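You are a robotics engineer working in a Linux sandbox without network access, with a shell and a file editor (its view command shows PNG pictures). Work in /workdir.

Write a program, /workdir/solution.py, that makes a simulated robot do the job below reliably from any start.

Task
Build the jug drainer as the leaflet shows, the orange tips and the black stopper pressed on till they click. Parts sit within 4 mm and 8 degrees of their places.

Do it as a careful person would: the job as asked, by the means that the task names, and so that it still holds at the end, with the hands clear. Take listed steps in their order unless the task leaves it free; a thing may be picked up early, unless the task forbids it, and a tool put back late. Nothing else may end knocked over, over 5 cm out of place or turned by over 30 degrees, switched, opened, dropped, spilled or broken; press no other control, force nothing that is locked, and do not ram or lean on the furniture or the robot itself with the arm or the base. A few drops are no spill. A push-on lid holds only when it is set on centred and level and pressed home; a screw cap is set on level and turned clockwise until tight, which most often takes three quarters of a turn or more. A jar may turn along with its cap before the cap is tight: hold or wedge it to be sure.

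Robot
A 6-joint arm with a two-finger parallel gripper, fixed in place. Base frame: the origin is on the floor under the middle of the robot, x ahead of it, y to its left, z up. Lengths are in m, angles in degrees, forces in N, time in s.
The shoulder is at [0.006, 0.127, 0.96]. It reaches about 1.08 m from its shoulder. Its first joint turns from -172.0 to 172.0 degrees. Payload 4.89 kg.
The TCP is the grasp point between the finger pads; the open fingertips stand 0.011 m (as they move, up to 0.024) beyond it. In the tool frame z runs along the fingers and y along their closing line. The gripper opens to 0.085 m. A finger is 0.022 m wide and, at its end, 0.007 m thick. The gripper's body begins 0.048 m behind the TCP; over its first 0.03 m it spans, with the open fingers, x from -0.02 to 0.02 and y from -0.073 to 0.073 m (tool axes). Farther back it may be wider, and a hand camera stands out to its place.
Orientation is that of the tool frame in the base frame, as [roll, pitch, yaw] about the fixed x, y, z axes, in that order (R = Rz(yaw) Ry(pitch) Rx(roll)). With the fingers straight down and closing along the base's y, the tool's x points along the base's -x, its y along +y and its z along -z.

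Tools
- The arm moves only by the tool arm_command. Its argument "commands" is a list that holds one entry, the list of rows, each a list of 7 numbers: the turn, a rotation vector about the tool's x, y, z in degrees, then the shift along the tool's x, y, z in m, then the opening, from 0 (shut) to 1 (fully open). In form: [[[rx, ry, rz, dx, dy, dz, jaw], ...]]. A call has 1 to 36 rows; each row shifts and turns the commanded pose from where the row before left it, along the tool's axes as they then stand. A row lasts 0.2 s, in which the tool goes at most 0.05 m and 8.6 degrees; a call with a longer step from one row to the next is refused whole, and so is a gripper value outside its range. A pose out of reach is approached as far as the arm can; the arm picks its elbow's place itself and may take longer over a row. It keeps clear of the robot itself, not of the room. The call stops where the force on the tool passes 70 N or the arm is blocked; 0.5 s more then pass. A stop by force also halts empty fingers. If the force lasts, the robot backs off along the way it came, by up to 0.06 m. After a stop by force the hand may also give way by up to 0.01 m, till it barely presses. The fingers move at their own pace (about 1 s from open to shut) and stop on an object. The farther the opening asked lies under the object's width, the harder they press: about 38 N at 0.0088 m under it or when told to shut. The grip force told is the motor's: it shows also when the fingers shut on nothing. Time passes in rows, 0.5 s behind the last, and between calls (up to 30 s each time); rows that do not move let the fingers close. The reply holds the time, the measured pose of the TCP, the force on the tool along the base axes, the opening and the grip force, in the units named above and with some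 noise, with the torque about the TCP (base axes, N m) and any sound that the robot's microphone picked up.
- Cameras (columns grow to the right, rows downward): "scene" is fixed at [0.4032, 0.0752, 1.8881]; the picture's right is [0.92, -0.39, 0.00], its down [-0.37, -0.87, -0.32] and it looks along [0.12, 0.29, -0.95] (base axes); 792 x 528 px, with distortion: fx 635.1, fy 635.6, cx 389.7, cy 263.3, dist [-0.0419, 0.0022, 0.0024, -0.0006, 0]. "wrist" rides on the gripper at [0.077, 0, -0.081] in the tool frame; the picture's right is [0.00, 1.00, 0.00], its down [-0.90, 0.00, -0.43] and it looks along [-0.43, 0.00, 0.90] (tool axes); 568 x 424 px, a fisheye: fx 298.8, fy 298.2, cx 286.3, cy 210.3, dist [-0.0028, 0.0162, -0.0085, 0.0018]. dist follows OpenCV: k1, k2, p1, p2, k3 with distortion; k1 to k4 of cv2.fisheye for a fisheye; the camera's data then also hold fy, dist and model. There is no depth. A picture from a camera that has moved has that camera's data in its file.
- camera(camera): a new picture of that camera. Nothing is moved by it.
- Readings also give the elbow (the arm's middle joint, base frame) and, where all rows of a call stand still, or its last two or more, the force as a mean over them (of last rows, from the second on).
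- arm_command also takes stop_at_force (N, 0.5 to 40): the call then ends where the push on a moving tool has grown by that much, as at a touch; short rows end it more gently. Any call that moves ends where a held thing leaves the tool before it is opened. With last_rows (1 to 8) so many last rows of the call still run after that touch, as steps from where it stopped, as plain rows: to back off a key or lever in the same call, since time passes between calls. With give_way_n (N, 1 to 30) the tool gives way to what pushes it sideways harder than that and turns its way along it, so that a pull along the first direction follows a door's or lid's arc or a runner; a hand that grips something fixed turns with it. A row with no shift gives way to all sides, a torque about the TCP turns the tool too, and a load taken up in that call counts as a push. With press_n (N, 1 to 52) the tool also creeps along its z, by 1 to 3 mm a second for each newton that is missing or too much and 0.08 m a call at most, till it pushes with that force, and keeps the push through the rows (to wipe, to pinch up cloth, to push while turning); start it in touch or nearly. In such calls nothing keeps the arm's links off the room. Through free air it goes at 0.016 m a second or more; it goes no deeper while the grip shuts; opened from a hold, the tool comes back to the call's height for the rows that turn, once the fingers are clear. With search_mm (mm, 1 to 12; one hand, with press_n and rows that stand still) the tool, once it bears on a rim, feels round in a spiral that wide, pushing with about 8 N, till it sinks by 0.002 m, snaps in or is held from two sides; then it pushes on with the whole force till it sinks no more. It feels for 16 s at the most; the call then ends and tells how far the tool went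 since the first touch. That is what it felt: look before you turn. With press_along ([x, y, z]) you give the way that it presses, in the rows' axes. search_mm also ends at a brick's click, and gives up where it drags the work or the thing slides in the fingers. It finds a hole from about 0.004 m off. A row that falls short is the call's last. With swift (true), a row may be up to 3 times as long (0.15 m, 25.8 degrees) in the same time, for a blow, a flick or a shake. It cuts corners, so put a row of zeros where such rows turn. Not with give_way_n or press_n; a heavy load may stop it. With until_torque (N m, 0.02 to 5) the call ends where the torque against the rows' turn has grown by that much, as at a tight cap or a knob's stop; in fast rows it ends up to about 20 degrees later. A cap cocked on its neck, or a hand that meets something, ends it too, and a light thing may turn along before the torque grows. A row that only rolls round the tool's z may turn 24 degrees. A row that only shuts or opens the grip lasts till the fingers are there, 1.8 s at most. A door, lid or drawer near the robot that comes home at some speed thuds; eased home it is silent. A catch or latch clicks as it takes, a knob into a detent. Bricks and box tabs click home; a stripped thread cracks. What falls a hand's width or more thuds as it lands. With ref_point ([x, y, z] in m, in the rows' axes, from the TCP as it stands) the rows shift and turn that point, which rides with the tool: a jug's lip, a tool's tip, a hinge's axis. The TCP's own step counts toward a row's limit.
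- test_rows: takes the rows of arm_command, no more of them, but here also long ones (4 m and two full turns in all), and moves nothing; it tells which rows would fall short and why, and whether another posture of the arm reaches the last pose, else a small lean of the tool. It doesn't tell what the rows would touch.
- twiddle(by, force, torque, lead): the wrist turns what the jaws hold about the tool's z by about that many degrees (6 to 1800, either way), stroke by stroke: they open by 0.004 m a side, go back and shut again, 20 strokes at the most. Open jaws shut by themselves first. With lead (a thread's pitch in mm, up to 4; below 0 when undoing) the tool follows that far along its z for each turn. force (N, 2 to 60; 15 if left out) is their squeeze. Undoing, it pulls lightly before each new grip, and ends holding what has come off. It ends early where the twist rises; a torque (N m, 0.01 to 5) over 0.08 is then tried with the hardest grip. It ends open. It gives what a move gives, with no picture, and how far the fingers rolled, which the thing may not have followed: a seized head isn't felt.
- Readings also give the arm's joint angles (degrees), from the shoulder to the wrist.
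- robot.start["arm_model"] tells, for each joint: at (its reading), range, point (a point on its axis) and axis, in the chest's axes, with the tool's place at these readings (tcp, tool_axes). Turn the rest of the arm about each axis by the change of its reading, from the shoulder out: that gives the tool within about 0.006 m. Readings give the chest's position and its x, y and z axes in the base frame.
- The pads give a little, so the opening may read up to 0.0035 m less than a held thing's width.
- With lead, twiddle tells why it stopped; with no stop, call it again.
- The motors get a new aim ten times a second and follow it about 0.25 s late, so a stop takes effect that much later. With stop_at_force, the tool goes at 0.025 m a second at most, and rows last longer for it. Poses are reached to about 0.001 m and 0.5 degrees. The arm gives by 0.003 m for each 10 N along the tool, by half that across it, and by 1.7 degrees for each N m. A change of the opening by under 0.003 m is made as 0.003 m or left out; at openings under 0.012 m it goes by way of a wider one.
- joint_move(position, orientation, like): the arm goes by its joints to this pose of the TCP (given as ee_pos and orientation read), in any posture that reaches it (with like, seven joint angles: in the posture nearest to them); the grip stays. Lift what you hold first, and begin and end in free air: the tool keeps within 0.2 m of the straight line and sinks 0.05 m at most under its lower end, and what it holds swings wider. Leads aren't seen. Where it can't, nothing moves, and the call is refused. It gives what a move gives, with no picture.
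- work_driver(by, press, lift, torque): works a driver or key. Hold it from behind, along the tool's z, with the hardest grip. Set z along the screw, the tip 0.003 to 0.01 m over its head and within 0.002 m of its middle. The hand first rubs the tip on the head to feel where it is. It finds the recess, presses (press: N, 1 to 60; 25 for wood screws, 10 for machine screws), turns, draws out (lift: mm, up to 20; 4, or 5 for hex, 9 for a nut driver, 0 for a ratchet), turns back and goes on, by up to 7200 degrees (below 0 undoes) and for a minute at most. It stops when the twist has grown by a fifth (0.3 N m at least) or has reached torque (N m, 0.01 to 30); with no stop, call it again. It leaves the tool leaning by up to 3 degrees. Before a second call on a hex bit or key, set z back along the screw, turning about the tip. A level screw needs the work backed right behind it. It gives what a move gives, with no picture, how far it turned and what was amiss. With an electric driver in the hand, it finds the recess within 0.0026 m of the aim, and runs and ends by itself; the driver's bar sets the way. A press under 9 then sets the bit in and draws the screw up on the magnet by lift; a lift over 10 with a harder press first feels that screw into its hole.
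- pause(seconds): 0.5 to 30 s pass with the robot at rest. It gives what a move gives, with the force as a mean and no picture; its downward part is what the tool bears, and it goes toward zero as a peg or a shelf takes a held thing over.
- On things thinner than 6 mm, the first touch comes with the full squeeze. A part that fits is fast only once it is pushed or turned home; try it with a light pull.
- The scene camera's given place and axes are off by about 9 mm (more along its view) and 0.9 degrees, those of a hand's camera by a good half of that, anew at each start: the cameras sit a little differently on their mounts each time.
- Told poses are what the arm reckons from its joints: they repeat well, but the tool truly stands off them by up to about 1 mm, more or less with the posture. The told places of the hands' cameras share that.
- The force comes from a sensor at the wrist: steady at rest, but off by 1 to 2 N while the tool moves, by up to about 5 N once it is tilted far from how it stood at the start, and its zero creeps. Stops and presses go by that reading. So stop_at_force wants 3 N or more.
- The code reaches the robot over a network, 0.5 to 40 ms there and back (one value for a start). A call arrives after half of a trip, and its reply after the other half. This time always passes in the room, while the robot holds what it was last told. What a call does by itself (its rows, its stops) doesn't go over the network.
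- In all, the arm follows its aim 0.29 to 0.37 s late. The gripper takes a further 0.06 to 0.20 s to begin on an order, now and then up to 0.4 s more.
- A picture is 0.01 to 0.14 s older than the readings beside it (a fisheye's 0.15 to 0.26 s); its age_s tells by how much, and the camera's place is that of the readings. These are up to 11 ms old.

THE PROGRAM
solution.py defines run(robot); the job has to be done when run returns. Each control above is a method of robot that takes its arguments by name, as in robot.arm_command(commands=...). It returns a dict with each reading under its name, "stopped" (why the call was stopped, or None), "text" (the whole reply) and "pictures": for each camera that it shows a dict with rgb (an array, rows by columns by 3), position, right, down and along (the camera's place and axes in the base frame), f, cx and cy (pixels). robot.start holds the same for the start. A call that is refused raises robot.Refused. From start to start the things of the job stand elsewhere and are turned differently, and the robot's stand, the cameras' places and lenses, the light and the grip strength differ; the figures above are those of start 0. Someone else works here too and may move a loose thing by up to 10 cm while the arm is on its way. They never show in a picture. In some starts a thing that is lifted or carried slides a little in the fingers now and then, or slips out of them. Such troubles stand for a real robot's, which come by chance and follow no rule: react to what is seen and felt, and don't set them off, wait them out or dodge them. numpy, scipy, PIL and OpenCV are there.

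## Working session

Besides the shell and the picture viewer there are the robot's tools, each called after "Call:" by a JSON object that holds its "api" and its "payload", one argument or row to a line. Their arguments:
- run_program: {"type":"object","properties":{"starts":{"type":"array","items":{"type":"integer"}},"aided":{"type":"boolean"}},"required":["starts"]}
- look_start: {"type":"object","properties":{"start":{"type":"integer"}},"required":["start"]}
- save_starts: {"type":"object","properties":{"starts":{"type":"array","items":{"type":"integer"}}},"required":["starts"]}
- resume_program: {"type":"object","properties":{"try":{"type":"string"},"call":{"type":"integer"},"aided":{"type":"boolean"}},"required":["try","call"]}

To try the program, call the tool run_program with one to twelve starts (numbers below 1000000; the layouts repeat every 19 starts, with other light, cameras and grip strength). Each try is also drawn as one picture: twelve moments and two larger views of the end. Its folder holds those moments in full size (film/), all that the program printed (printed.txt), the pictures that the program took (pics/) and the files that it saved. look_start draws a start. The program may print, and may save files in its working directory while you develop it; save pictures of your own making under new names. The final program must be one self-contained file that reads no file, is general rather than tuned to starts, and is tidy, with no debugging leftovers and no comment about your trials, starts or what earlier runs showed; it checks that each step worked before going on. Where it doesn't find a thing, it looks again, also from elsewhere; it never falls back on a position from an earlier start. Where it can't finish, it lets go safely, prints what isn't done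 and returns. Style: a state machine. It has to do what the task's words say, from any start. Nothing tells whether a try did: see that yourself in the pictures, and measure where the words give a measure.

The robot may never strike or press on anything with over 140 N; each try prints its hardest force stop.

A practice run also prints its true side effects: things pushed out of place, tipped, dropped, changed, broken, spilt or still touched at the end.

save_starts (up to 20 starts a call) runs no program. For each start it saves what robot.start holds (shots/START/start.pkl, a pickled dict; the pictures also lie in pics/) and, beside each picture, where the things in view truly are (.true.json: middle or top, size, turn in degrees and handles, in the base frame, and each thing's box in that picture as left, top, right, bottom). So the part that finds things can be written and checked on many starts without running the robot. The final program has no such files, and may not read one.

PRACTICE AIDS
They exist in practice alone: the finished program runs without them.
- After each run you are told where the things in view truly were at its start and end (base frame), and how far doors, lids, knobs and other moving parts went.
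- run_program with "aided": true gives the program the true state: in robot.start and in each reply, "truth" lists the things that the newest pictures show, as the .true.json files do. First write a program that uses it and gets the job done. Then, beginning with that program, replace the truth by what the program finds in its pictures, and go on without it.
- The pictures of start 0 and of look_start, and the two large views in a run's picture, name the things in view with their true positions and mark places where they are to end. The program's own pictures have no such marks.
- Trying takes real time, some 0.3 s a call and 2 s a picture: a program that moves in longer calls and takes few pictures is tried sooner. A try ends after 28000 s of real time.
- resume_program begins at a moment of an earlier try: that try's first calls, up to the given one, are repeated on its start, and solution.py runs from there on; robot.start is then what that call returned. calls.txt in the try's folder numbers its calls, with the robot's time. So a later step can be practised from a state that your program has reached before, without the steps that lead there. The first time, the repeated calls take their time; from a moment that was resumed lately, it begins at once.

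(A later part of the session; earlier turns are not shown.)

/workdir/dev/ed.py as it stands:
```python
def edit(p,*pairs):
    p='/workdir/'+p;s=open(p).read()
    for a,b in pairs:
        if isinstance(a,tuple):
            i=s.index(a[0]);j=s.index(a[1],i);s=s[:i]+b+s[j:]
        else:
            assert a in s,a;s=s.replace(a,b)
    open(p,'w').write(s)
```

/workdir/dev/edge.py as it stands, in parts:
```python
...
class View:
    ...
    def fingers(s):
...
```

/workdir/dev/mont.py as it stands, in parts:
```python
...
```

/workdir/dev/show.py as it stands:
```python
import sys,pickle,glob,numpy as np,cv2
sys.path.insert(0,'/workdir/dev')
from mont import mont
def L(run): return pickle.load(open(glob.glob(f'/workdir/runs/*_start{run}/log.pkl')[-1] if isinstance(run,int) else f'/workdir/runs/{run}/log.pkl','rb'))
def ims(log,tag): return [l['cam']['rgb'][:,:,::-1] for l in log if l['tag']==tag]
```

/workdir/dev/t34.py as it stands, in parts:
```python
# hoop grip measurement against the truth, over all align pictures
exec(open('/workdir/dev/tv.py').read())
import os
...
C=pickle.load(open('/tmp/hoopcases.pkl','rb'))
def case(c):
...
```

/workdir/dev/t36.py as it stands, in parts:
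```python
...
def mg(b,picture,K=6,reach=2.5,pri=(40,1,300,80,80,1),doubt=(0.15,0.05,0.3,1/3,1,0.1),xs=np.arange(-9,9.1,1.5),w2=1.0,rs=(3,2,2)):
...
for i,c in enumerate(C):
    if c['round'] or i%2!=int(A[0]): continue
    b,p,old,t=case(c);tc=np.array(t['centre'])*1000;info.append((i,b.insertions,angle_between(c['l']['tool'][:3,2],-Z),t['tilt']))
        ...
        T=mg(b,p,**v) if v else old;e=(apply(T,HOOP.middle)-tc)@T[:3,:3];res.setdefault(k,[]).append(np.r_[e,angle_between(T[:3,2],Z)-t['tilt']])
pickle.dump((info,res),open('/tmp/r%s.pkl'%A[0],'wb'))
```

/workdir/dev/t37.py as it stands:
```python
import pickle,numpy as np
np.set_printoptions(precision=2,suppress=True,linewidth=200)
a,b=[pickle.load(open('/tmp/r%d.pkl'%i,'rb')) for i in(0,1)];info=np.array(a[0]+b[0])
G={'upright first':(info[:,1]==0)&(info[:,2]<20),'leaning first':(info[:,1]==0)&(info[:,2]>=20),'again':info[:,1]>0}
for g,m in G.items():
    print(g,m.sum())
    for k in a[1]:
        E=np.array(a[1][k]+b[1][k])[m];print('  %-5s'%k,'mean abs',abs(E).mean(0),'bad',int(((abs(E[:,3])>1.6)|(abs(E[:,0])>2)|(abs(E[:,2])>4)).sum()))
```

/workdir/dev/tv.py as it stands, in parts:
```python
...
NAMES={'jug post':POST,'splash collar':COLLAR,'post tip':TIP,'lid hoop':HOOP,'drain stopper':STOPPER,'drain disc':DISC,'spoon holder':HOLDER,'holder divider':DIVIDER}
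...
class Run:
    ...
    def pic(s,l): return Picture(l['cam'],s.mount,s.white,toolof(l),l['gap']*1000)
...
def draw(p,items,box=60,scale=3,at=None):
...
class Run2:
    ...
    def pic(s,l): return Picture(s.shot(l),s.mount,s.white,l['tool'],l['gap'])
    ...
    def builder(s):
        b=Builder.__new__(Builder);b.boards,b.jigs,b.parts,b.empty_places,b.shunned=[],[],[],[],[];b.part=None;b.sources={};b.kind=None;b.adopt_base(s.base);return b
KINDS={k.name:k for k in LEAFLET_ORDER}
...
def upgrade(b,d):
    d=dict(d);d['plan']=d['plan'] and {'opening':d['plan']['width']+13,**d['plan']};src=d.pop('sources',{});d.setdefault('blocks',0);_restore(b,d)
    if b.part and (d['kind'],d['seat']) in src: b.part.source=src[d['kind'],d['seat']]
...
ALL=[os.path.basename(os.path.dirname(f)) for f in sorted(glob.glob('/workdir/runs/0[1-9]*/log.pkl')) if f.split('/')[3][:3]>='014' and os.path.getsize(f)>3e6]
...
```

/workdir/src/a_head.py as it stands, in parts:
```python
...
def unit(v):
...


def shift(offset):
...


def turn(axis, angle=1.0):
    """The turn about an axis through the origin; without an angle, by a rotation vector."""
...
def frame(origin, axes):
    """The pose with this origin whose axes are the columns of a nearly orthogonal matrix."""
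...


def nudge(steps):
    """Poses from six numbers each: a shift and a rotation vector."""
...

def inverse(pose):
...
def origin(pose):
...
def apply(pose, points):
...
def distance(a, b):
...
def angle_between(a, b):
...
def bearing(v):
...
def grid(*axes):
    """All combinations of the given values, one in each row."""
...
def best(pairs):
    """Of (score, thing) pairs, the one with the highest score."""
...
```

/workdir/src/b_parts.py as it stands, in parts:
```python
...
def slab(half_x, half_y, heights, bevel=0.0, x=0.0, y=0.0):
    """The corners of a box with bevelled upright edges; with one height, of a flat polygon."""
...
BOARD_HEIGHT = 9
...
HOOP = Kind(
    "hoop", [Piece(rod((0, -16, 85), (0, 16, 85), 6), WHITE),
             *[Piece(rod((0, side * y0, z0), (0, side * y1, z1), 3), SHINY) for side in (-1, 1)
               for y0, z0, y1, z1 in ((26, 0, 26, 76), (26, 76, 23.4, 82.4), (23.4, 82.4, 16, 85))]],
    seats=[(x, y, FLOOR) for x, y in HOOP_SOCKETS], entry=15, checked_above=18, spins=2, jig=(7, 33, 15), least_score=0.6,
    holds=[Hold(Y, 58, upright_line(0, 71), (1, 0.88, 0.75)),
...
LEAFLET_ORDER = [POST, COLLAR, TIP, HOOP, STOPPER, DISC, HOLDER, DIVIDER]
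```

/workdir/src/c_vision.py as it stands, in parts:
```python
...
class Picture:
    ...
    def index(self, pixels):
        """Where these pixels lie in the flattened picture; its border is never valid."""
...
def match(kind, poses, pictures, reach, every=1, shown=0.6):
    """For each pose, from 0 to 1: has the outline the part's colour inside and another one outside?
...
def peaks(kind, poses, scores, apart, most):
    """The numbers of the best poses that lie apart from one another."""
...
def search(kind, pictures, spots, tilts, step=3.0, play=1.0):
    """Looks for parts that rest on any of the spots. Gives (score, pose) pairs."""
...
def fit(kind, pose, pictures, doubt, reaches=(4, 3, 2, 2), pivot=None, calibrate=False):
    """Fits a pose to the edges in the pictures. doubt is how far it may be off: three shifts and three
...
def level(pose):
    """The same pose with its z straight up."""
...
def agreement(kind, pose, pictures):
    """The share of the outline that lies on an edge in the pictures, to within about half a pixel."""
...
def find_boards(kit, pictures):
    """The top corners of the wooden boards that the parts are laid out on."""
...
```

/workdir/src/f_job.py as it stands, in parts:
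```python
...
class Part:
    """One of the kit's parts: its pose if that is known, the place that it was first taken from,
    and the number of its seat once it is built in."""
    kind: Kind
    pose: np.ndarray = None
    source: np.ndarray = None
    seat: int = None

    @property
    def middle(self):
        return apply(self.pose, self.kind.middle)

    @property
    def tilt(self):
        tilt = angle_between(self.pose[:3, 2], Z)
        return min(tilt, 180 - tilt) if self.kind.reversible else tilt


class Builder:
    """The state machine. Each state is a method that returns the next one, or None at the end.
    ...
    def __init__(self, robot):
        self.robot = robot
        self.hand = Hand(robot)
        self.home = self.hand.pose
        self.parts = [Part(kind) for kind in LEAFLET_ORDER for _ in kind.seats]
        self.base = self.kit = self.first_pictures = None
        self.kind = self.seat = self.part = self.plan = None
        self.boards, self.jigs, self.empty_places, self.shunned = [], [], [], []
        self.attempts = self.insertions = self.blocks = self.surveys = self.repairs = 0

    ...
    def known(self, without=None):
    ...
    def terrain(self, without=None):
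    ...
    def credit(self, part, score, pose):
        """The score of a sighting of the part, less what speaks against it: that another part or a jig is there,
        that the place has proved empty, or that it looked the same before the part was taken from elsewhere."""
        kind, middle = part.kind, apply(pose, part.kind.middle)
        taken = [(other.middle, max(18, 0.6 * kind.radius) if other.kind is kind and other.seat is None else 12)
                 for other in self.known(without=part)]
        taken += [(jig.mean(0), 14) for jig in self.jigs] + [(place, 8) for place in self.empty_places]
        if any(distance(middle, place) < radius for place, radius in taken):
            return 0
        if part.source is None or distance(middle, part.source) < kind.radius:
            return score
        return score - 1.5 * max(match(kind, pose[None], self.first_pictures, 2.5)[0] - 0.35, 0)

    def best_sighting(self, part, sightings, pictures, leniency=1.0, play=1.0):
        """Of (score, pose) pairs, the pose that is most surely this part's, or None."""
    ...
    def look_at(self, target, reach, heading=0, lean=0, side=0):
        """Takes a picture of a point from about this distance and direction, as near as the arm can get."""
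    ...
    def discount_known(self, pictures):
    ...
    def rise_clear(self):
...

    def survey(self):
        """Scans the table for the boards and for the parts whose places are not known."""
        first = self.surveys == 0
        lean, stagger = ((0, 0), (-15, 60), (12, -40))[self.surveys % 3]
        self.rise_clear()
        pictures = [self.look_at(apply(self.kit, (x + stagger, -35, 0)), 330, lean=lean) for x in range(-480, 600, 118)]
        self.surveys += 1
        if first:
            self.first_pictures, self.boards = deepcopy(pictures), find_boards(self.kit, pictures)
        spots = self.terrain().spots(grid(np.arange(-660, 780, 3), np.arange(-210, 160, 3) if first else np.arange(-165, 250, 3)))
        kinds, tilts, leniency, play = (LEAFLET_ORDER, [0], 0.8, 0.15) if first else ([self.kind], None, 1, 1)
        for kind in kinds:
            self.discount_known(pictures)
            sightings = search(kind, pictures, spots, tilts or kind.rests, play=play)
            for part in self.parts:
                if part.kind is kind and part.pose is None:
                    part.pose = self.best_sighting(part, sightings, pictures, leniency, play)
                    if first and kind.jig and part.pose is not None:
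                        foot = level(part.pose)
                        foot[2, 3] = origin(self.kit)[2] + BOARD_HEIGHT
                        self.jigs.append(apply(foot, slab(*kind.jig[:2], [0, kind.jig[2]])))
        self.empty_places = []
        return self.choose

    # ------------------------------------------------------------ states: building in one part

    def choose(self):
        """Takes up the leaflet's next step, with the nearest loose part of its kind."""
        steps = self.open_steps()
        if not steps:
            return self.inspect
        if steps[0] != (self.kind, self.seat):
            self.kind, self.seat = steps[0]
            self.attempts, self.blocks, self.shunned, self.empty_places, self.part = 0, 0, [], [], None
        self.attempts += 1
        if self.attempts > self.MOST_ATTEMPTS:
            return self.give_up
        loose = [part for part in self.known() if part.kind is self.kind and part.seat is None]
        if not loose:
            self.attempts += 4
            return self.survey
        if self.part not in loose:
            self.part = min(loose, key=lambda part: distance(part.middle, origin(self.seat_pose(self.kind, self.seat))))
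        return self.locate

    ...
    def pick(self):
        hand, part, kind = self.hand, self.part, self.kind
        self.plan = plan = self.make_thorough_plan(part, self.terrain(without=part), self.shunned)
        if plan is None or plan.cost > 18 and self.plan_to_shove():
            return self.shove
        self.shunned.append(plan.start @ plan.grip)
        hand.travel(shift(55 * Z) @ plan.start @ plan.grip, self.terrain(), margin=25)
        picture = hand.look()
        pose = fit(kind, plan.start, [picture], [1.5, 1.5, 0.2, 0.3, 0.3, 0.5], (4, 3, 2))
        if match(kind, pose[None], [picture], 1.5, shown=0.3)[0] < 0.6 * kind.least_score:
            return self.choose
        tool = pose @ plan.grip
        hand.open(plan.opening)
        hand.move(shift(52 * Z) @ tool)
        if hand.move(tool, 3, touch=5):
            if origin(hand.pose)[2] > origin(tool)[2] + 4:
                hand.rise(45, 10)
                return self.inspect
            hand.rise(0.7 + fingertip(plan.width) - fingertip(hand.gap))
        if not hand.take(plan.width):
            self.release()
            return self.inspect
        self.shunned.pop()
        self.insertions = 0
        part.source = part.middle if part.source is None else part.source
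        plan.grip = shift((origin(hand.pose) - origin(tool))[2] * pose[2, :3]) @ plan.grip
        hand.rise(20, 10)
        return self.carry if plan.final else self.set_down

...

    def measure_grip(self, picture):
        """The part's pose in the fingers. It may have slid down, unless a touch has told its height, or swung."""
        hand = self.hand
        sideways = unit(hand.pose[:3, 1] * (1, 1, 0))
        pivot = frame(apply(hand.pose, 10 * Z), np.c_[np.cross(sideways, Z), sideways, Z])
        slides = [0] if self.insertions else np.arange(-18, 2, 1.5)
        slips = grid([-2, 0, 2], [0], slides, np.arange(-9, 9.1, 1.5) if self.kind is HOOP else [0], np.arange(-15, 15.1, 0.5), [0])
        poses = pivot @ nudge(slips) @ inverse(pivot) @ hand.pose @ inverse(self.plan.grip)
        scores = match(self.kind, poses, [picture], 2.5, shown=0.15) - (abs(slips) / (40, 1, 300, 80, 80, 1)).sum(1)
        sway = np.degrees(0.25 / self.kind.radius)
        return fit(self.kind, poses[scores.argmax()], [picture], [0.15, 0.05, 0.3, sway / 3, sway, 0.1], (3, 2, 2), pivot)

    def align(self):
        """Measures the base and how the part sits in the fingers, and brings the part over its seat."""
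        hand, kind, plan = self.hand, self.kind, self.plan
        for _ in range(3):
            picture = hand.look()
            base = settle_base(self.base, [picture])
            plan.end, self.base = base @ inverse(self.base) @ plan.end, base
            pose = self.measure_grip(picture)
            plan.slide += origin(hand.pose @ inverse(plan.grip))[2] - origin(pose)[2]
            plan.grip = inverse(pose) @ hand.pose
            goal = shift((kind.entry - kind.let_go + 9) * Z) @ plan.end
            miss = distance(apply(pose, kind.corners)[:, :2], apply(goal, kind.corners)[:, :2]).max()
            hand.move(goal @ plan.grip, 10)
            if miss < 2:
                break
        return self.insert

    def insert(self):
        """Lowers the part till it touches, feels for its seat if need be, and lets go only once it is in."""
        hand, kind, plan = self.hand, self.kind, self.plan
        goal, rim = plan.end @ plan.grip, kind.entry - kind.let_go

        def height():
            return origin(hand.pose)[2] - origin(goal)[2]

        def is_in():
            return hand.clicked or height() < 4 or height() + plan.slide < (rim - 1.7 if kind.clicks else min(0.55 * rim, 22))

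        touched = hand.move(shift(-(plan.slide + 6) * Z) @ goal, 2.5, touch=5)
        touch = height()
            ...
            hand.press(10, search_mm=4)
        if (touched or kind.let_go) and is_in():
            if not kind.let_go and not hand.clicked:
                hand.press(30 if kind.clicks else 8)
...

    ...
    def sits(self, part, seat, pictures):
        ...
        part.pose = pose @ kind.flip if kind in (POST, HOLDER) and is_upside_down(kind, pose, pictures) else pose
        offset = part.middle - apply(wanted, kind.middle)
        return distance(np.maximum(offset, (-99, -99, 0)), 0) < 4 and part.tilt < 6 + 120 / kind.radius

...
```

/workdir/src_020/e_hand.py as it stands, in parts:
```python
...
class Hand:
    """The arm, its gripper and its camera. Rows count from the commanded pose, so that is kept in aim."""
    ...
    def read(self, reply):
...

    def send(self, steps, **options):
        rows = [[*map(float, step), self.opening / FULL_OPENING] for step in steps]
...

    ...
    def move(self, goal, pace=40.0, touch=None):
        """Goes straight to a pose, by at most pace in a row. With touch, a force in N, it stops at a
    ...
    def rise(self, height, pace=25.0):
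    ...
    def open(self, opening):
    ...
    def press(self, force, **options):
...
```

```bash
cd /workdir; cat > dev/t35.py <<'E'
import sys;A=sys.argv[1:];sys.argv=sys.argv[:1]
exec(open('/workdir/dev/t34.py').read())
ims=[]
for i in map(int,A):
    c=C[i];b,p,old,t=case(c);tc=np.array(t['centre'])*1000
    piv=shift(apply(c['l']['tool'],10*Z));ax=old[:3,1]
    cand=[piv@turn(ax,a)@inverse(piv)@old for a in(-t['tilt'],t['tilt'])];T=min(cand,key=lambda T:distance(apply(T,HOOP.middle)[:2],tc[:2]));T=shift(tc-apply(T,HOOP.middle))@T
    ims.append(draw(p,[(HOOP,old)],110,2.3,at=apply(T,HOOP.middle*0.8)));ims.append(draw(p,[(HOOP,T)],110,2.3,at=apply(T,HOOP.middle*0.8)))
    print(i,match(HOOP,np.array([old,T]),[p],2,shown=.15),agreement(HOOP,old,[p]),agreement(HOOP,T,[p]))
while len(ims)%4: ims.append(ims[0]*0)
cv2.imwrite('/workdir/view/a.png',np.vstack([np.hstack(ims[i:i+4]) for i in range(0,len(ims),4)]))
E
python dev/t35.py 111 122 151 69 143 17
```

```text
111 [0.88 0.84] 0.1839177332884204 0.22274608751760333
122 [0.84 0.79] 0.3282875786908682 0.20010978731145093
151 [0.74 0.75] 0.34413547133699035 0.44153793144789916
69 [0.62 0.74] 0.2125671787954644 0.25895461807936354
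143 [0.65 0.77] 0.39515231704865644 0.41028515398414567
17 [0.64 0.62] 0.260793882892837 0.34424270683465896
```

View /workdir/view/a.png

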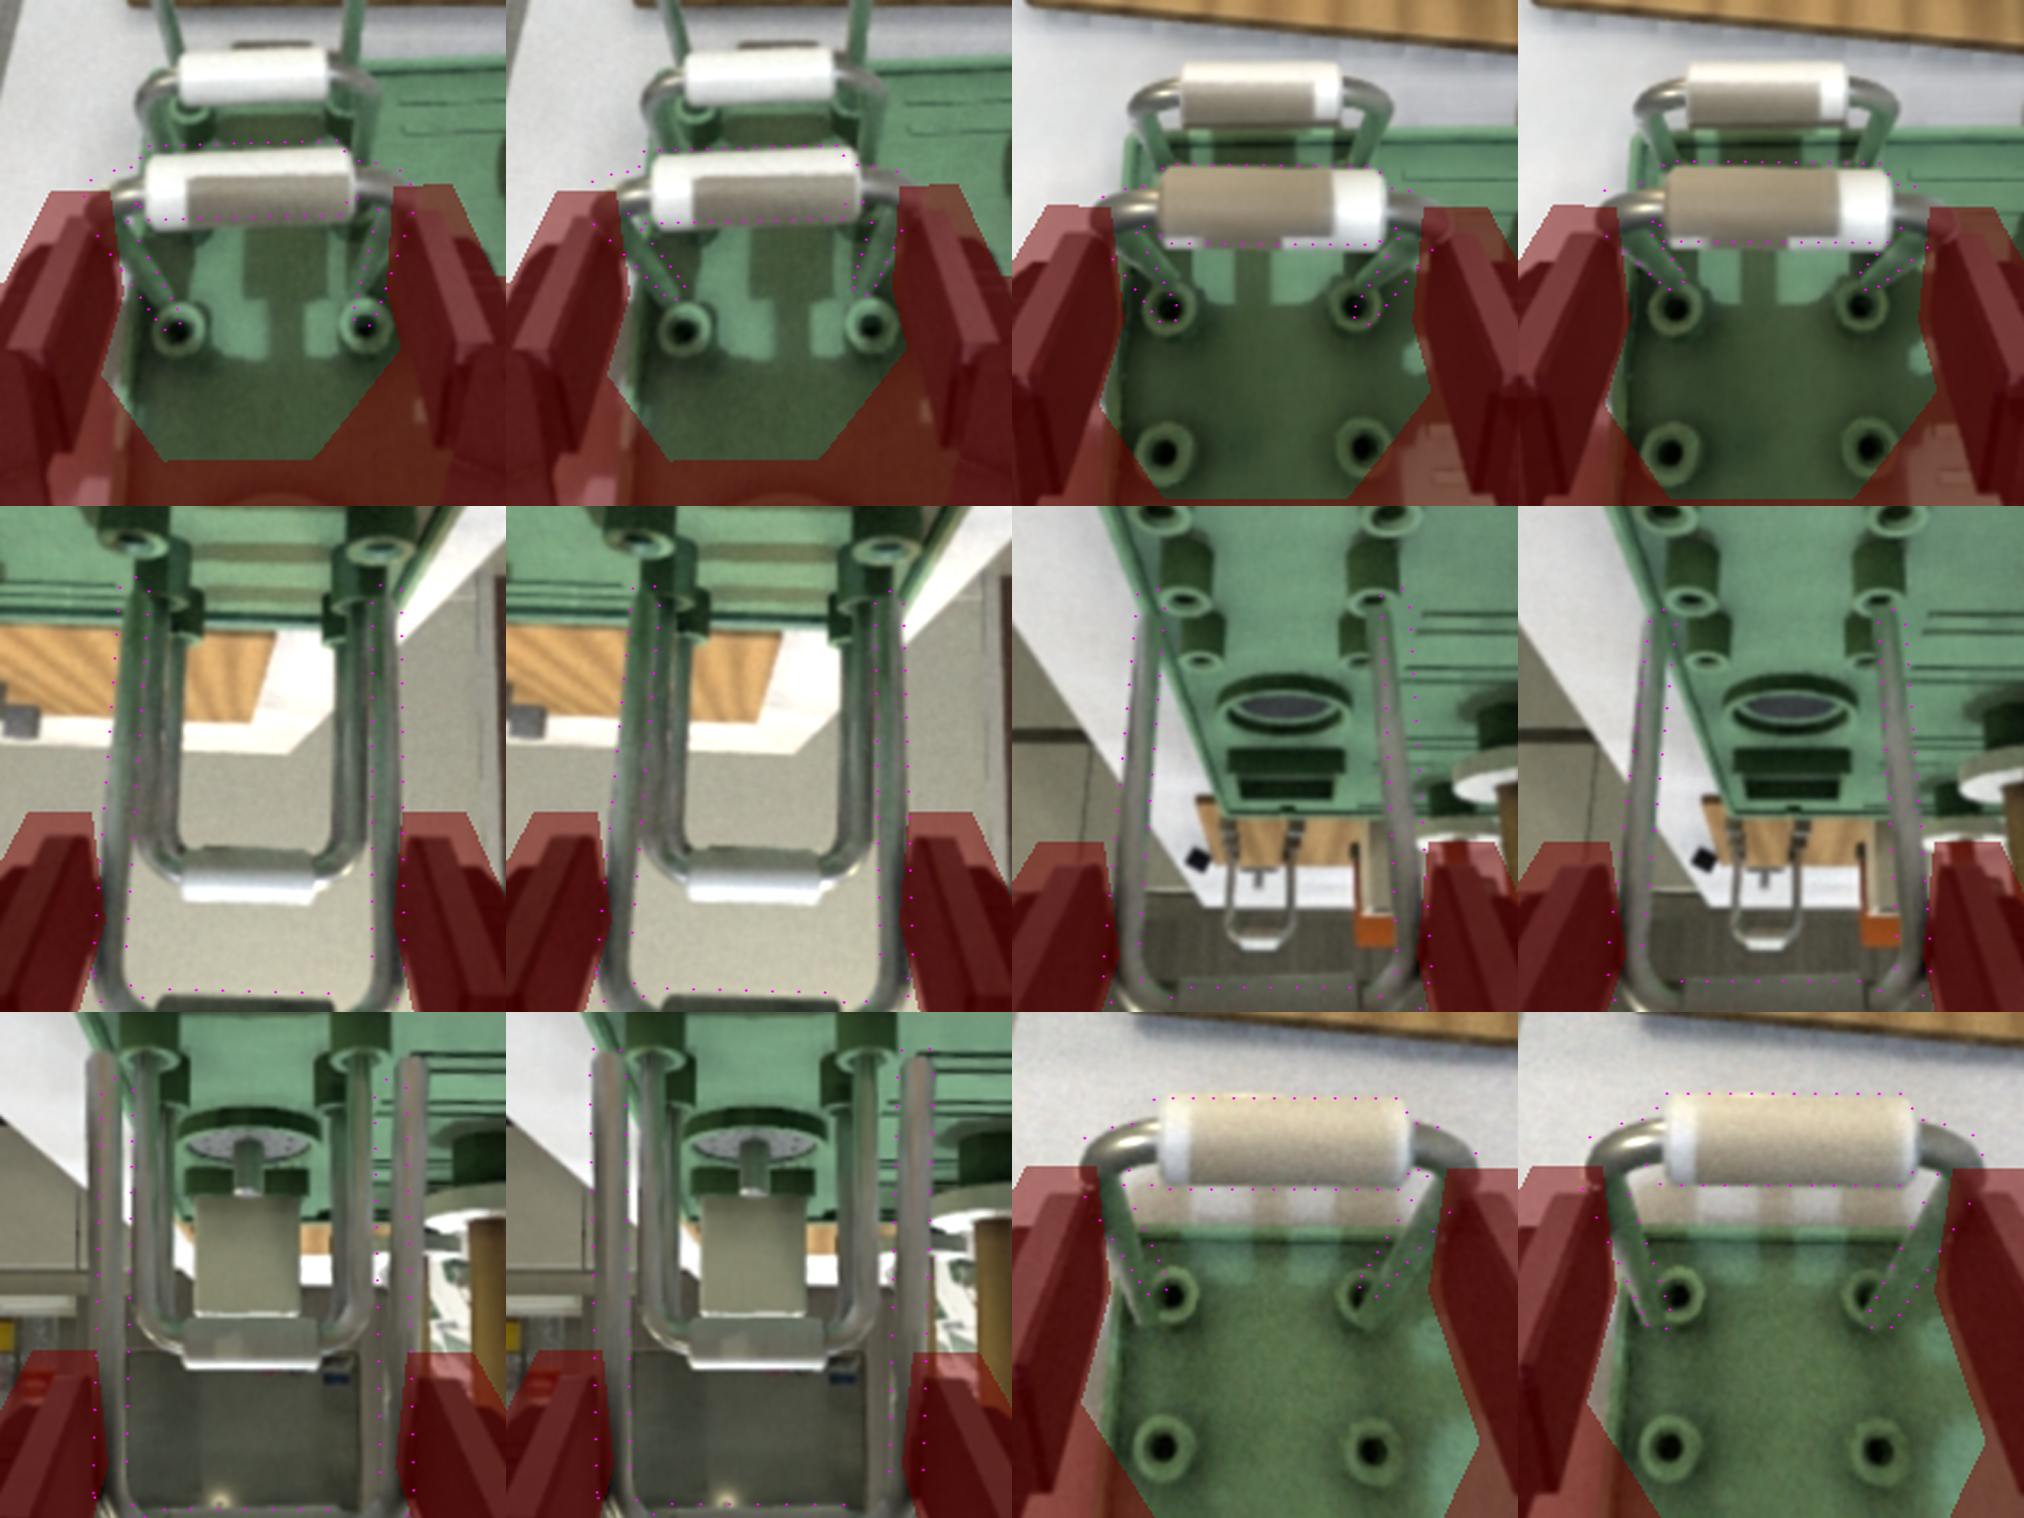

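```bash
cd /workdir; python - <<'E'
s=open('dev/t36.py').read();i=s.index("V={");j=s.index("\nres=")
s=s[:i]+"""D=(0.15,0.05,0.5,1,2,0.1)
V={'E':dict(K=16,reach=2,pri=(40,1,300,30,80,1),doubt=D),
'G':dict(K=16,reach=2,pri=(40,1,300,60,250,1),doubt=D),
'H':dict(K=16,reach=2,pri=(40,1,150,60,250,1),doubt=(0.3,0.1,0.5,2,4,0.1)),
'I':dict(K=30,reach=1.5,pri=(40,1,150,60,250,1),doubt=(0.3,0.1,0.5,2,4,0.1),w2=2),
'J':dict(K=30,reach=1.5,pri=(40,1,200,60,150,1),doubt=(0.3,0.1,0.5,2,4,0.1),w2=2,rs=(2,2,2)),
'K':dict(K=30,reach=2,pri=(40,1,200,60,150,1),doubt=(0.3,0.1,0.5,2,2,0.1),w2=1,rs=(2,2,2)),
}"""+s[j:]
s=s.replace("if c['round'] or i%2!=int(A[0]): continue","if c['round'] or i%2!=int(A[0]) or 133<i<142: continue")
open('dev/t36.py','w').write(s)
E
export OMP_NUM_THREADS=1 OPENBLAS_NUM_THREADS=1; python dev/t36.py 0 & python dev/t36.py 1; wait; python dev/t37.py
```

```text
upright first 72
  E     mean abs [0.54 0.33 0.66 0.45] bad 1
  G     mean abs [0.53 0.33 0.67 0.44] bad 2
  H     mean abs [0.49 0.34 0.76 0.5 ] bad 3
  I     mean abs [0.5  0.34 0.64 0.54] bad 1
  J     mean abs [0.49 0.34 0.63 0.51] bad 1
  K     mean abs [0.52 0.34 0.75 0.45] bad 3
  none  mean abs [0.65 0.34 1.15 0.5 ] bad 6
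leaning first 15
  E     mean abs [2.01 0.41 2.26 2.07] bad 5
  G     mean abs [1.52 0.37 1.54 1.69] bad 4
  H     mean abs [1.34 0.31 1.27 1.03] bad 2
  I     mean abs [1.17 0.36 1.19 0.81] bad 1
  J     mean abs [1.16 0.36 1.17 0.84] bad 2
  K     mean abs [1.29 0.31 1.26 0.88] bad 3
  none  mean abs [1.97 0.44 1.48 2.85] bad 10
again 17
  E     mean abs [1.04 0.34 0.59 1.56] bad 8
  G     mean abs [1.48 0.35 0.69 1.62] bad 8
  H     mean abs [1.08 0.31 0.55 1.38] bad 3
  I     mean abs [0.98 0.29 0.69 1.17] bad 6
  J     mean abs [0.9  0.3  0.62 1.1 ] bad 4
  K     mean abs [1.12 0.34 0.61 1.71] bad 6
  none  mean abs [1.41 0.36 0.62 2.85] bad 13
```

```bash
cd /workdir; cat > dev/t39.py <<'E'
exec(open('/workdir/dev/tv.py').read())
s=open('/workdir/dev/t36.py').read();exec(s[s.index('def mg'):s.index('D=(0.15')])
J=dict(K=30,reach=1.5,pri=(40,1,200,60,150,1),doubt=(0.3,0.1,0.5,2,4,0.1),w2=2,rs=(2,2,2))
V={'A':dict(K=1),'J':J,'J12':dict(J,K=12),'J2':dict(J,K=12,pri=(40,1,200,60,80,1),doubt=(0.2,0.05,0.4,0.5,1.5,0.1)),'J3':dict(J,K=12,reach=2.5,pri=(40,1,300,60,80,1),doubt=(0.15,0.05,0.3,1/3,1,0.1),rs=(3,2,2))}
rows=[]
for n in ALL[int(sys.argv[1])::2]:
    r=Run2(n)
    for j,s in enumerate(r.log):
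        if s['tag']!='state' or s['name']!='align' or s['snap']['kind']=='hoop' or j+1>=len(r.log) or r.log[j+1]['tag']!='align': continue
        l=r.log[j+1];b=Builder.__new__(Builder);b.hand=Hand.__new__(Hand);upgrade(b,s['snap']);k=b.kind;b.hand.pose=l['tool'];old=l['tool']@inverse(b.plan.grip)
        T=[t for t in l['truth'] if NAMES.get(t['name']) is k and distance(np.array(t['centre'])*1000,apply(old,k.middle))<25]
        if not T: continue
        t=T[0];p=r.pic(l);o={}
        for v,a in list(V.items())+[('none',None)]:
            P=mg(b,p,xs=[0],**a) if a else old;tt=min(t['tilt'],180-t['tilt']);o[v]=np.r_[(apply(P,k.middle)-np.array(t['centre'])*1000)@level(turn(Z,bearing(l['tool'][:3,1])-90))[:3,:3],min(angle_between(P[:3,2],Z),angle_between(P[:3,2],-Z))-tt]
        rows.append((k.name,n,l['call'],o))
pickle.dump(rows,open('/tmp/r%s.pkl'%sys.argv[1],'wb'))
E
cat > dev/t40.py <<'E'
import pickle,numpy as np
np.set_printoptions(precision=2,suppress=True,linewidth=200)
R=sum([pickle.load(open('/tmp/r%d.pkl'%i,'rb')) for i in(0,1)],[])
for k in sorted({r[0] for r in R}):
    S=[r[3] for r in R if r[0]==k];print(k,len(S))
    for v in S[0]:
        E=np.array([s[v] for s in S]);print('  %-5s'%v,abs(E).mean(0),'bad',int((abs(E[:,3])>3).sum()),int((abs(E[:,0])>1.6).sum()),int((abs(E[:,2])>3).sum()))
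E
export OMP_NUM_THREADS=1 OPENBLAS_NUM_THREADS=1; python dev/t39.py 0 & python dev/t39.py 1; wait; python dev/t40.py
```

```text
collar 78
  A     [0.77 0.35 1.31 0.57] bad 0 9 6
  J     [0.56 0.35 0.7  0.84] bad 0 2 0
  J12   [0.56 0.35 0.7  0.84] bad 0 2 0
  J2    [0.59 0.35 0.76 0.52] bad 1 3 0
  J3    [0.67 0.35 0.89 0.47] bad 1 3 2
  none  [0.74 0.35 0.83 0.24] bad 0 7 1
divider 29
  A     [1.24 0.73 1.37 2.4 ] bad 3 9 5
  J     [0.79 0.35 1.45 0.95] bad 0 4 5
  J12   [0.79 0.35 1.45 0.95] bad 0 4 5
  J2    [0.81 0.68 1.43 1.74] bad 0 6 5
  J3    [0.73 0.73 1.61 1.9 ] bad 1 2 7
  none  [1.57 0.78 1.28 3.14] bad 7 10 5
drain disc 28
  A     [1.15 0.45 2.83 2.29] bad 9 9 10
  J     [0.7  0.45 1.72 1.86] bad 5 2 4
  J12   [0.69 0.45 1.76 1.99] bad 6 2 4
  J2    [0.68 0.45 1.68 2.24] bad 8 2 5
  J3    [0.89 0.45 2.03 2.34] bad 8 4 4
  none  [0.89 0.45 1.93 2.24] bad 8 3 3
orange tip 88
  A     [0.84 0.39 0.99 0.89] bad 3 9 4
  J     [0.88 0.38 1.53 5.61] bad 61 13 8
  J12   [0.88 0.38 1.53 5.61] bad 61 13 8
  J2    [0.92 0.39 1.47 2.98] bad 30 16 8
  J3    [0.95 0.39 1.37 1.62] bad 13 15 7
  none  [0.81 0.39 0.91 1.08] bad 3 10 3
post 92
  A     [0.91 0.38 1.87 0.7 ] bad 0 14 15
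  J     [0.85 0.37 1.43 0.74] bad 0 12 8
  J12   [0.86 0.37 1.43 0.74] bad 0 12 8
  J2    [0.91 0.37 1.57 0.71] bad 0 15 10
  J3    [0.84 0.38 1.79 0.68] bad 0 13 11
  none  [1.02 0.4  1.43 0.65] bad 1 17 4
spoon holder 29
  A     [0.68 0.45 1.38 1.17] bad 1 1 2
  J     [0.56 0.46 0.78 0.7 ] bad 1 0 1
  J12   [0.56 0.46 0.78 0.7 ] bad 1 0 1
  J2    [0.57 0.46 0.82 0.65] bad 1 0 1
  J3    [0.59 0.46 0.83 0.67] bad 1 1 1
  none  [0.59 0.46 1.08 0.55] bad 1 0 3
stopper 3
  A     [0.37 0.31 0.88 1.51] bad 0 0 0
  J     [0.99 0.33 0.85 6.11] bad 2 0 0
  J12   [0.99 0.33 0.85 6.11] bad 2 0 0
  J2    [0.88 0.31 0.92 5.36] bad 2 0 0
  J3    [1.42 0.31 0.86 1.5 ] bad 0 1 0
  none  [0.31 0.31 0.85 1.63] bad 0 0 0
```

```bash
cd /workdir; python - <<'E'
import sys;sys.path.insert(0,'dev')
from ed import edit
edit('src/f_job.py',
(('    def measure_grip','    def align'),'''    def measure_grip(self, picture):
        """The part's pose in the fingers. It may have slid down, unless a touch has told its height, or swung."""
        hand, kind = self.hand, self.kind
        pivot = frame(apply(hand.pose, 10 * Z), np.c_[hand.across, np.cross(Z, hand.across), Z])
        slides = [0] if self.insertions else np.arange(-18, 2, 1.5)
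        rolls = np.arange(-9, 9.1, 1.5) if kind is HOOP else [0]
        slips = grid([-2, 0, 2], [0], slides, rolls, np.arange(-15, 15.1, 0.5), [0])
        doubts = (abs(slips) / (40, 1, 200, 60, 25 if kind.clicks else 150, 1)).sum(1)
        poses = pivot @ nudge(slips) @ inverse(pivot) @ hand.pose @ inverse(self.plan.grip)
        scores = match(kind, poses, [picture], 1.5, shown=0.15) - doubts
        rated = []
        for number in [*peaks(kind, poses, scores, 1.2, 20), doubts.argmin()]:
            pose = fit(kind, poses[number], [picture], [0.3, 0.1, 0.5, 0.5, 1.1, 0.1], (2, 2, 2), pivot)
            rated.append((scores[number] + 2 * (agreement(kind, pose, [picture]) - doubts[number]), pose))
        return best(rated)[1]

'''))
edit('src/e_hand.py',
('    def send(self','''    @property
    def across(self):
        """The level direction square to the closing line, in which a held part can swing."""
        return unit(np.cross(self.pose[:3, 1], Z))

    def send(self'''))
s=open('dev/t39.py').read()
s=s.replace("V={'A':dict(K=1),'J':J,","V={'A':dict(K=1),'new':1};_={").replace("P=mg(b,p,xs=[0],**a) if a else old","P=b.measure_grip(p) if a==1 else mg(b,p,xs=[0],**a) if a else old").replace(" or s['snap']['kind']=='hoop'","")
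open('dev/t39.py','w').write(s)
E
export OMP_NUM_THREADS=1 OPENBLAS_NUM_THREADS=1; python dev/t39.py 0 & python dev/t39.py 1; wait; python dev/t40.py
```

```text
collar 78
  A     [0.77 0.35 1.31 0.57] bad 0 9 6
  new   [0.54 0.35 0.69 0.6 ] bad 1 1 0
  none  [0.74 0.35 0.83 0.24] bad 0 7 1
divider 29
  A     [1.24 0.73 1.37 2.4 ] bad 3 9 5
  new   [0.8  0.35 1.5  1.03] bad 0 4 5
  none  [1.57 0.78 1.28 3.14] bad 7 10 5
drain disc 28
  A     [1.15 0.45 2.83 2.29] bad 9 9 10
  new   [0.67 0.44 1.6  1.9 ] bad 6 2 3
  none  [0.89 0.45 1.93 2.24] bad 8 3 3
hoop 111
  A     [1.41 0.37 1.89 2.08] bad 15 25 11
  new   [0.96 0.36 1.   1.51] bad 8 14 3
  none  [1.3  0.37 1.3  2.24] bad 17 21 9
orange tip 88
  A     [0.84 0.39 0.99 0.89] bad 3 9 4
  new   [1.08 0.39 1.58 0.98] bad 3 24 11
  none  [0.81 0.39 0.91 1.08] bad 3 10 3
post 92
  A     [0.91 0.38 1.87 0.7 ] bad 0 14 15
  new   [0.78 0.37 1.43 0.69] bad 0 10 8
  none  [1.02 0.4  1.43 0.65] bad 1 17 4
spoon holder 29
  A     [0.68 0.45 1.38 1.17] bad 1 1 2
  new   [0.53 0.46 0.8  0.67] bad 1 0 1
  none  [0.59 0.46 1.08 0.55] bad 1 0 3
stopper 3
  A     [0.37 0.31 0.88 1.51] bad 0 0 0
  new   [1.47 0.3  0.81 1.54] bad 0 1 0
  none  [0.31 0.31 0.85 1.63] bad 0 0 0
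```

```bash
cd /workdir; python - <<'E'
import sys;sys.path.insert(0,'dev')
from ed import edit
edit('src/f_job.py',
("doubts = (abs(slips) / (40, 1, 200, 60, 25 if kind.clicks else 150, 1)).sum(1)","doubts = (abs(slips) / (40, 1, 200, 60, 150, 1)).sum(1) * (5 if kind.clicks else 1)"))
E
export OMP_NUM_THREADS=1 OPENBLAS_NUM_THREADS=1; python dev/t39.py 0 & python dev/t39.py 1; wait; python dev/t40.py | grep -A3 "tip\|stopper"
python - <<'E'
import pickle,numpy as np
np.set_printoptions(precision=1,suppress=True,linewidth=200)
R=sum([pickle.load(open('/tmp/r%d.pkl'%i,'rb')) for i in(0,1)],[])
for r in R:
    if r[0] in('orange tip',) and (abs(r[3]['new'][0])>1.8 or abs(r[3]['new'][2])>3): print(r[1],r[2],r[3]['new'],r[3]['none'])
E
```

```text
orange tip 88
  A     [0.84 0.39 0.99 0.89] bad 3 9 4
  new   [0.78 0.39 1.06 1.11] bad 4 9 5
  none  [0.81 0.39 0.91 1.08] bad 3 10 3
--
stopper 3
  A     [0.37 0.31 0.88 1.51] bad 0 0 0
  new   [0.45 0.3  0.92 1.05] bad 0 0 0
  none  [0.31 0.31 0.85 1.63] bad 0 0 0
020_start49 313 [ 1.9 -1.  -4.1  0.5] [ 1.9 -1.  -1.   0.3]
020_start53 311 [ 1.9  0.4 -2.3  0.3] [1.6 0.4 0.3 0.2]
015_start21 645 [ 2.2 -0.3  3.3  0. ] [ 2.4 -0.3  1.8 -0.9]
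015_start21 651 [ 2.5 -0.1  2.3 -0.9] [ 2.5 -0.1  2.  -0.8]
015_start21 657 [ 2.4  0.4  2.3 -1.6] [ 2.3  0.4  2.  -1.9]
015_start21 725 [-2.7 -0.2  3.5 -0.6] [-2.8 -0.2  3.3 -0.7]
015_start21 776 [ -1.    0.  -11.  -12.4] [ -1.1   0.1 -11.1 -12.7]
015_start21 784 [ 3.   0.3 -7.  -2.4] [  0.7   0.3  -7.9 -12.8]
```

```bash
cd /workdir; python - <<'E'
import sys;sys.path.insert(0,'dev')
from ed import edit
edit('src/f_job.py',
(('        touched = hand.move(shift(-(plan.slide + 6)','        if (touched or kind.let_go) and is_in():'),
'''        def lower(aside):
            return hand.move(shift(aside - (plan.slide + 6) * Z) @ goal, 2.5, touch=5)

        touched = lower(0 * Z)
        touch = height()
        for step in (2.5, -2.5, 5, -5) if kind.jig and self.insertions == 1 else ():
            if touched and not is_in():
                hand.rise(4)
                hand.move(shift(step * hand.across + (touch + 3) * Z) @ goal)
                touched = lower(step * hand.across)
        if touched and not is_in() and (self.insertions == 2 or not kind.jig):
            hand.press(10, search_mm=4)
'''),
('''        offset = part.middle - apply(wanted, kind.middle)
''','''        foot = min(kind.entry, kind.middle[2]) * Z
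        offset = apply(part.pose, foot) - apply(wanted, foot)
'''),
('self.boards, self.jigs, self.empty_places, self.shunned = [], [], [], []','self.boards, self.jigs, self.empty_places, self.misses, self.shunned = [], [], [], [], []'),
('self.attempts, self.blocks, self.shunned, self.empty_places, self.part = 0, 0, [], [], None',
 'self.attempts, self.blocks, self.part = 0, 0, None\n            self.empty_places, self.misses, self.shunned = [], [], []'),
('''        that the place has proved empty, or that it looked the same before the part was taken from elsewhere."""''',
 '''        that the place has proved empty or the fingers have missed there, or that it looked the same before
        the part was taken from elsewhere."""'''),
('''        if part.source is None or distance(middle, part.source) < kind.radius:
''','''        score -= min(0.12 * sum(distance(middle, place) < 15 for place in self.misses), 0.3)
        if part.source is None or distance(middle, part.source) < kind.radius:
'''),
('''        self.shunned.append(plan.start @ plan.grip)
''','''        self.shunned.append(plan.start @ plan.grip)
        self.misses.append(part.middle)
'''),
('''        self.shunned.pop()
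''','''        self.shunned.pop()
        self.misses = []
'''),
(('    def survey(self):','    # ------------------------------------------------------------ states: building'),
'''    def survey(self):
        """Scans the table for the boards and for the parts whose places are not known.
        Before the first step these all stand upright, and it scans anew from elsewhere while one is missing."""
        fresh = self.kind is None
        lean, stagger = ((0, 0), (-15, 60), (12, -40))[self.surveys % 3]
        self.rise_clear()
        pictures = [self.look_at(apply(self.kit, (x + stagger, -35, 0)), 330, lean=lean) for x in range(-480, 600, 118)]
        if self.surveys == 0:
            self.first_pictures, self.boards = deepcopy(pictures), find_boards(self.kit, pictures)
        self.surveys += 1
        depths = np.arange(-210, 160, 3) if fresh else np.arange(-165, 250, 3)
        spots = self.terrain().spots(grid(np.arange(-660, 780, 3), depths))
        leniency, play = (0.8, 0.15) if fresh else (1, 1)
        for kind in LEAFLET_ORDER if fresh else [self.kind]:
            missing = [part for part in self.parts if part.kind is kind and part.pose is None]
            self.discount_known(pictures)
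            sightings = search(kind, pictures, spots, [0] if fresh else kind.rests, play=play) if missing else []
            for part in missing:
                part.pose = self.best_sighting(part, sightings, pictures, leniency, play)
                if fresh and kind.jig and part.pose is not None:
                    foot = level(part.pose)
                    foot[2, 3] = origin(self.kit)[2] + BOARD_HEIGHT
                    self.jigs.append(apply(foot, slab(*kind.jig[:2], [0, kind.jig[2]])))
        self.empty_places = []
        return self.survey if fresh and len(self.known()) < len(self.parts) and self.surveys < 3 else self.choose

'''))
E
cat dev/t17.py dev/t18.py; ls dev/*.pkl /tmp/*.pkl
```

```text
# collect the cases where pick had no plan, or a dear one
exec(open('/workdir/dev/tv.py').read())
cases=[]
for name in sys.argv[1:]:
    r=Run2(name);S=[l for l in r.log if l['tag']=='state'];seen=[]
    for s,n in zip(S,S[1:]):
        if s['name']!='pick': continue
        p=n['snap']['plan'];d=s['snap'];part=d['parts'][d['part']]
        if p is None or p['cost']>4:
            m=apply(part['pose'],KINDS[part['kind']].middle)
            if any(distance(m,o)<12 for o in seen): continue
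            seen.append(m);ls=[l for l in r.log if l['tag']=='locate' and l['call']<=s['call']][-2:]
            cases.append(dict(name=name,call=s['call'],snap=d,cost=p and p['cost'],pics=[(r.shot(l),r.mount,r.white,l['tool'],l['gap']) for l in ls]))
pickle.dump(cases,open('/tmp/cases_%s.pkl'%sys.argv[1][:3],'wb'));ims=[]
for i,c in enumerate(cases):
    d=c['snap'];part=d['parts'][d['part']];k=KINDS[part['kind']];T=inverse(d['kit'])@part['pose']
    print(i,c['name'][-2:],c['call'],k.name,apply(T,k.middle).round(),'tilt %.0f head %.0f'%(angle_between(T[:3,2],Z),bearing(T[:3,2])),c['cost'] and round(c['cost'],1))
    if c['cost'] is None:
        im=draw(Picture(*c['pics'][0]),[(k,part['pose'])],100,1.45);cv2.putText(im,str(i),(5,22),0,.8,(0,0,255),2);ims.append(im)
mont(ims,'/workdir/view/a.png',5)
exec(open('/workdir/dev/tv.py').read())
cases=pickle.load(open('/tmp/cases_%s.pkl'%sys.argv[1],'rb'))
for i,c in enumerate(cases):
    if len(sys.argv)>2 and str(i) not in sys.argv[2:]: continue
    b=Builder.__new__(Builder);b.hand=Hand.__new__(Hand);upgrade(b,c['snap']);t=time.time();part=b.part;k=b.kind;K=inverse(b.kit)
    ter=b.terrain(without=part);p=b.make_thorough_plan(part,ter,[]);s='%d %s %s tilt %.0f: '%(i,k.name,apply(K,part.middle).round(),part.tilt)
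    if p: s+='c%.1f(%s) %s w%d/%d grip %s lean %.0f>%.0f endtilt %.0f'%(p.cost,c['cost'] and round(c['cost']),p.final,p.width,p.opening,origin(p.grip).round(),angle_between((p.start@p.grip)[:3,2],-Z),angle_between((p.end@p.grip)[:3,2],-Z),angle_between(p.end[:3,2],Z))
    else:
        q=plan_shove(k,part.pose,ter,b.terrain(),[])
        if q:
            n=b.make_thorough_plan(Part(k,shift(q[1]-8*unit(q[1]))@part.pose),ter,[])
            s+='SHOVE from %s by %s lean %.0f then %s'%(apply(K,origin(q[0])).round(),(K[:3,:3]@q[1]).round(),angle_between(q[0][:3,2],-Z),n and round(n.cost,1))
        else: s+='NONE'
    print(s,'%.0fs'%(time.time()-t),flush=True)
/tmp/cal_012_start3.pkl
/tmp/cal_012_start5.pkl
/tmp/cal_012_start6.pkl
/tmp/cal_012_start9.pkl
/tmp/cal_013_start3.pkl
/tmp/cal_013_start5.pkl
/tmp/cal_013_start6.pkl
/tmp/cal_013_start9.pkl
/tmp/cal_014_start1.pkl
/tmp/cal_014_start11.pkl
/tmp/cal_014_start2.pkl
/tmp/cal_014_start4.pkl
/tmp/cal_014_start7.pkl
/tmp/cal_014_start8.pkl
/tmp/cal_015_start20.pkl
/tmp/cal_015_start21.pkl
/tmp/cal_015_start23.pkl
/tmp/cal_015_start24.pkl
/tmp/cal_015_start25.pkl
/tmp/cal_015_start26.pkl
/tmp/cal_015_start27.pkl
/tmp/cand0.pkl
/tmp/cand1.pkl
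/tmp/cases_015.pkl
/tmp/cases_017.pkl
/tmp/col.pkl
/tmp/hoopcases.pkl
/tmp/loc0.pkl
/tmp/loc1.pkl
/tmp/r0.pkl
/tmp/r1.pkl
/tmp/recal0.pkl
/tmp/recal1.pkl
dev/colours.pkl
dev/recal0.pkl
dev/recal1.pkl
```

```bash
cd /workdir; sed -i "s/d.setdefault('blocks',0);/d.setdefault('blocks',0);d.setdefault('misses',[]);/; s/b.boards,b.jigs,b.parts,b.empty_places,b.shunned=\[\],\[\],\[\],\[\],\[\]/b.boards,b.jigs,b.parts,b.empty_places,b.shunned,b.misses=[],[],[],[],[],[]/" dev/tv.py; export OMP_NUM_THREADS=1 OPENBLAS_NUM_THREADS=1; python dev/t17.py 020_start{47,48,49,50,51,52,53} | awk '{printf "%s | ",$0}'; echo; python dev/t18.py 020 > /tmp/a0.txt & (python dev/t18.py 015; python dev/t18.py 017) | grep -i "none\|shove"; wait; grep -i "none\|shove" /tmp/a0.txt
```

```text
0 47 418 drain disc [404. 157.  21.] tilt 101 head 73 16.2 | 1 47 462 drain disc [397. 146.  28.] tilt 116 head -96 7.0 | 2 47 515 drain disc [407. 173.  20.] tilt 16 head 94 5.6 | 3 47 557 drain disc [396. 178.  19.] tilt 166 head -93 18.7 | 4 47 620 drain disc [406. 184.  13.] tilt 132 head -175 20.9 | 5 47 668 drain disc [399. 194.  13.] tilt 132 head -177 21.1 | 6 49 122 post [-326.   11.   17.] tilt 88 head -4 4.3 | 7 49 509 drain disc [-443.   55.   22.] tilt 132 head -97 16.4 | 8 49 564 drain disc [-277.   48.   22.] tilt 132 head -103 15.1 | 9 49 615 drain disc [-289.   57.   22.] tilt 132 head -104 19.1 | 10 49 636 drain disc [-273.   73.   16.] tilt 118 head -117 14.4 | 11 49 659 drain disc [-287.   69.   22.] tilt 132 head -105 15.9 | 12 49 682 drain disc [-304.   71.   22.] tilt 132 head -95 13.1 | 13 49 772 drain disc [-291.   87.   19.] tilt 121 head -88 13.4 | 14 50 131 post [12. 13. 28.] tilt 89 head -22 7.0 | 15 50 249 collar [73. 37. 25.] tilt 0 head 101 9.4 | 16 50 462 hoop [ 46. -65.  35.]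 tilt 92 head 162 8.6 | 17 50 482 hoop [590. -44.   5.] tilt 88 head 164 5.9 | 18 50 531 hoop [593. -61.   5.] tilt 89 head 162 6.0 | 19 50 552 hoop [526. -61.   5.] tilt 89 head 162 6.2 | 20 50 642 hoop [ 93. -35.  25.] tilt 90 head -136 10.7 | 21 50 687 hoop [604. -52.   5.] tilt 90 head 159 6.2 | 22 50 725 hoop [-59. -66.  29.] tilt 89 head 10 5.2 | 23 50 783 hoop [-39. -68.  30.] tilt 86 head 34 9.1 | 24 50 958 divider [381. -45.  17.] tilt 89 head -73 None | 25 50 1087 divider [380. -29.  11.] tilt 89 head -76 13.3 | 26 51 380 hoop [-97. -34.  25.] tilt 90 head -2 18.9 | 27 51 404 hoop [610.  -0.   5.] tilt 88 head -73 5.9 | 28 51 460 hoop [-121.  -51.   77.] tilt 166 head 26 13.5 | 29 51 529 hoop [-101.  -12.   25.] tilt 90 head 1 11.8 | 30 51 729 spoon holder [60. 18. 51.] tilt 90 head 152 None | 31 51 868 spoon holder [  14. -156.   27.] tilt 90 head -0 5.6 | 32 51 935 spoon holder [  55. -166.   36.] tilt 92 head 1 6.6 | 33 51 956 spoon holder [  29. -167.   43.] tilt 92 head 179 6.6 | 34 52 447 hoop [122. -56.  35.] tilt 89 head 173 8.9 | 35 52 467 hoop [591.  -2.   5.] tilt 90 head 167 6.2 | 36 52 751 divider [  49. -163.    2.] tilt 89 head -143 12.3 | 37 52 815 hoop [-169.  -60.   27.] tilt 101 head -178 5.4 | 38 52 861 hoop [-175.  -59.   17.] tilt 108 head -177 7.5 | 39 52 1047 hoop [535. 202.  45.] tilt 0 head -69 6.9 | 40 52 1068 hoop [503. 216.  61.] tilt 14 head -33 7.2 | 41 52 1146 hoop [554. 242.  45.] tilt 1 head -88 7.6 | 42 52 1164 hoop [546. 229.  46.] tilt 1 head -156 7.2 | 43 52 1221 hoop [384. 195.  45.] tilt 1 head -121 5.8 | 44 53 429 hoop [163. -66.  25.] tilt 88 head -3 6.0 | 45 53 464 hoop [166. -35.  25.] tilt 89 head -4 9.1 | 46 53 484 hoop [564. -46.   5.] tilt 92 head 40 7.5 | 47 53 529 hoop [-64. -61.  25.] tilt 89 head -83 11.2 | 48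 53 551 hoop [-51. -73.  29.] tilt 82 head 8 6.0 | 
3 hoop [-206.  -73.   29.] tilt 118: c11.3(None) False w6/19 grip [-21.  26.  69.] lean 44>13 endtilt 88 2s
4 hoop [-157.  -55.   22.] tilt 98: NONE 1s
8 stopper [159. -53.  20.] tilt 89: NONE 1s
10 orange tip [ 86. 116.  10.] tilt 163: SHOVE from [119. 120.  28.] by [-48.   0.   0.] lean 20 then 15.6 2s
11 orange tip [41. 77. 31.] tilt 180: c15.2(None) False w24/31 grip [ -5.   0. -13.] lean 15>15 endtilt 180 1s
16 hoop [-87. -35.  25.] tilt 86: c11.3(None) False w12/19 grip [-22. -14.  85.] lean 15>15 endtilt 88 1s
17 hoop [-105.  -44.   36.] tilt 81: c13.1(None) False w12/25 grip [-20. -20.  85.] lean 42>45 endtilt 88 1s
18 hoop [-114.  -52.   25.] tilt 86: NONE 2s
22 post [-65.  34.  42.] tilt 103: c9.6(None) False w16/29 grip [-22.   0.  34.] lean 32>15 endtilt 90 5s
23 collar [50. 63. 25.] tilt 0: c7.3(None) True w52/65 grip [ 0.  0. 26.] lean 0>0 endtilt 0 2s
26 hoop [-233. -100.    5.] tilt 90: c8.9(None) False w12/25 grip [-23.   3.  85.] lean 9>8 endtilt 88 1s
29 spoon holder [57. 56. 46.] tilt 90: c18.4(None) False w52/59 grip [-20.   0.  76.] lean 45>33 endtilt 12 2s
30 collar [76. 38. 25.] tilt 0: c8.0(None) True w52/65 grip [ 3.  0. 27.] lean 7>8 endtilt 0 2s
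34 drain disc [186. -55.  15.] tilt 129: c13.9(None) False w48/61 grip [-14.   0. -12.] lean 13>6 endtilt 129 1s
36 hoop [-68.  -5.  25.] tilt 89: c15.0(None) False w12/19 grip [-24.  18.  85.] lean 22>23 endtilt 88 1s
37 post [-191.  -12.    8.] tilt 90: SHOVE from [-191.   80.   26.] by [ -0. -88.   0.] lean 0 then 4.5 2s
39 stopper [260. -66.  18.] tilt 180: c12.6(None) False w24/37 grip [ -5.   0. -10.] lean 15>15 endtilt 180 1s
40 spoon holder [266.  37.  35.] tilt 90: c7.9(None) False w52/65 grip [  0. -14.  29.] lean 30>60 endtilt 0 3s
44 divider [406.  90.   8.] tilt 90: SHOVE from [334.  90.  31.] by [128.  -0.   0.] lean 0 then 6.7 2s
9 orange tip [-70.  49.  30.] tilt 98: NONE 1s
24 divider [381. -45.  17.] tilt 89: NONE 1s
30 spoon holder [60. 18. 51.] tilt 90: NONE 3s
```

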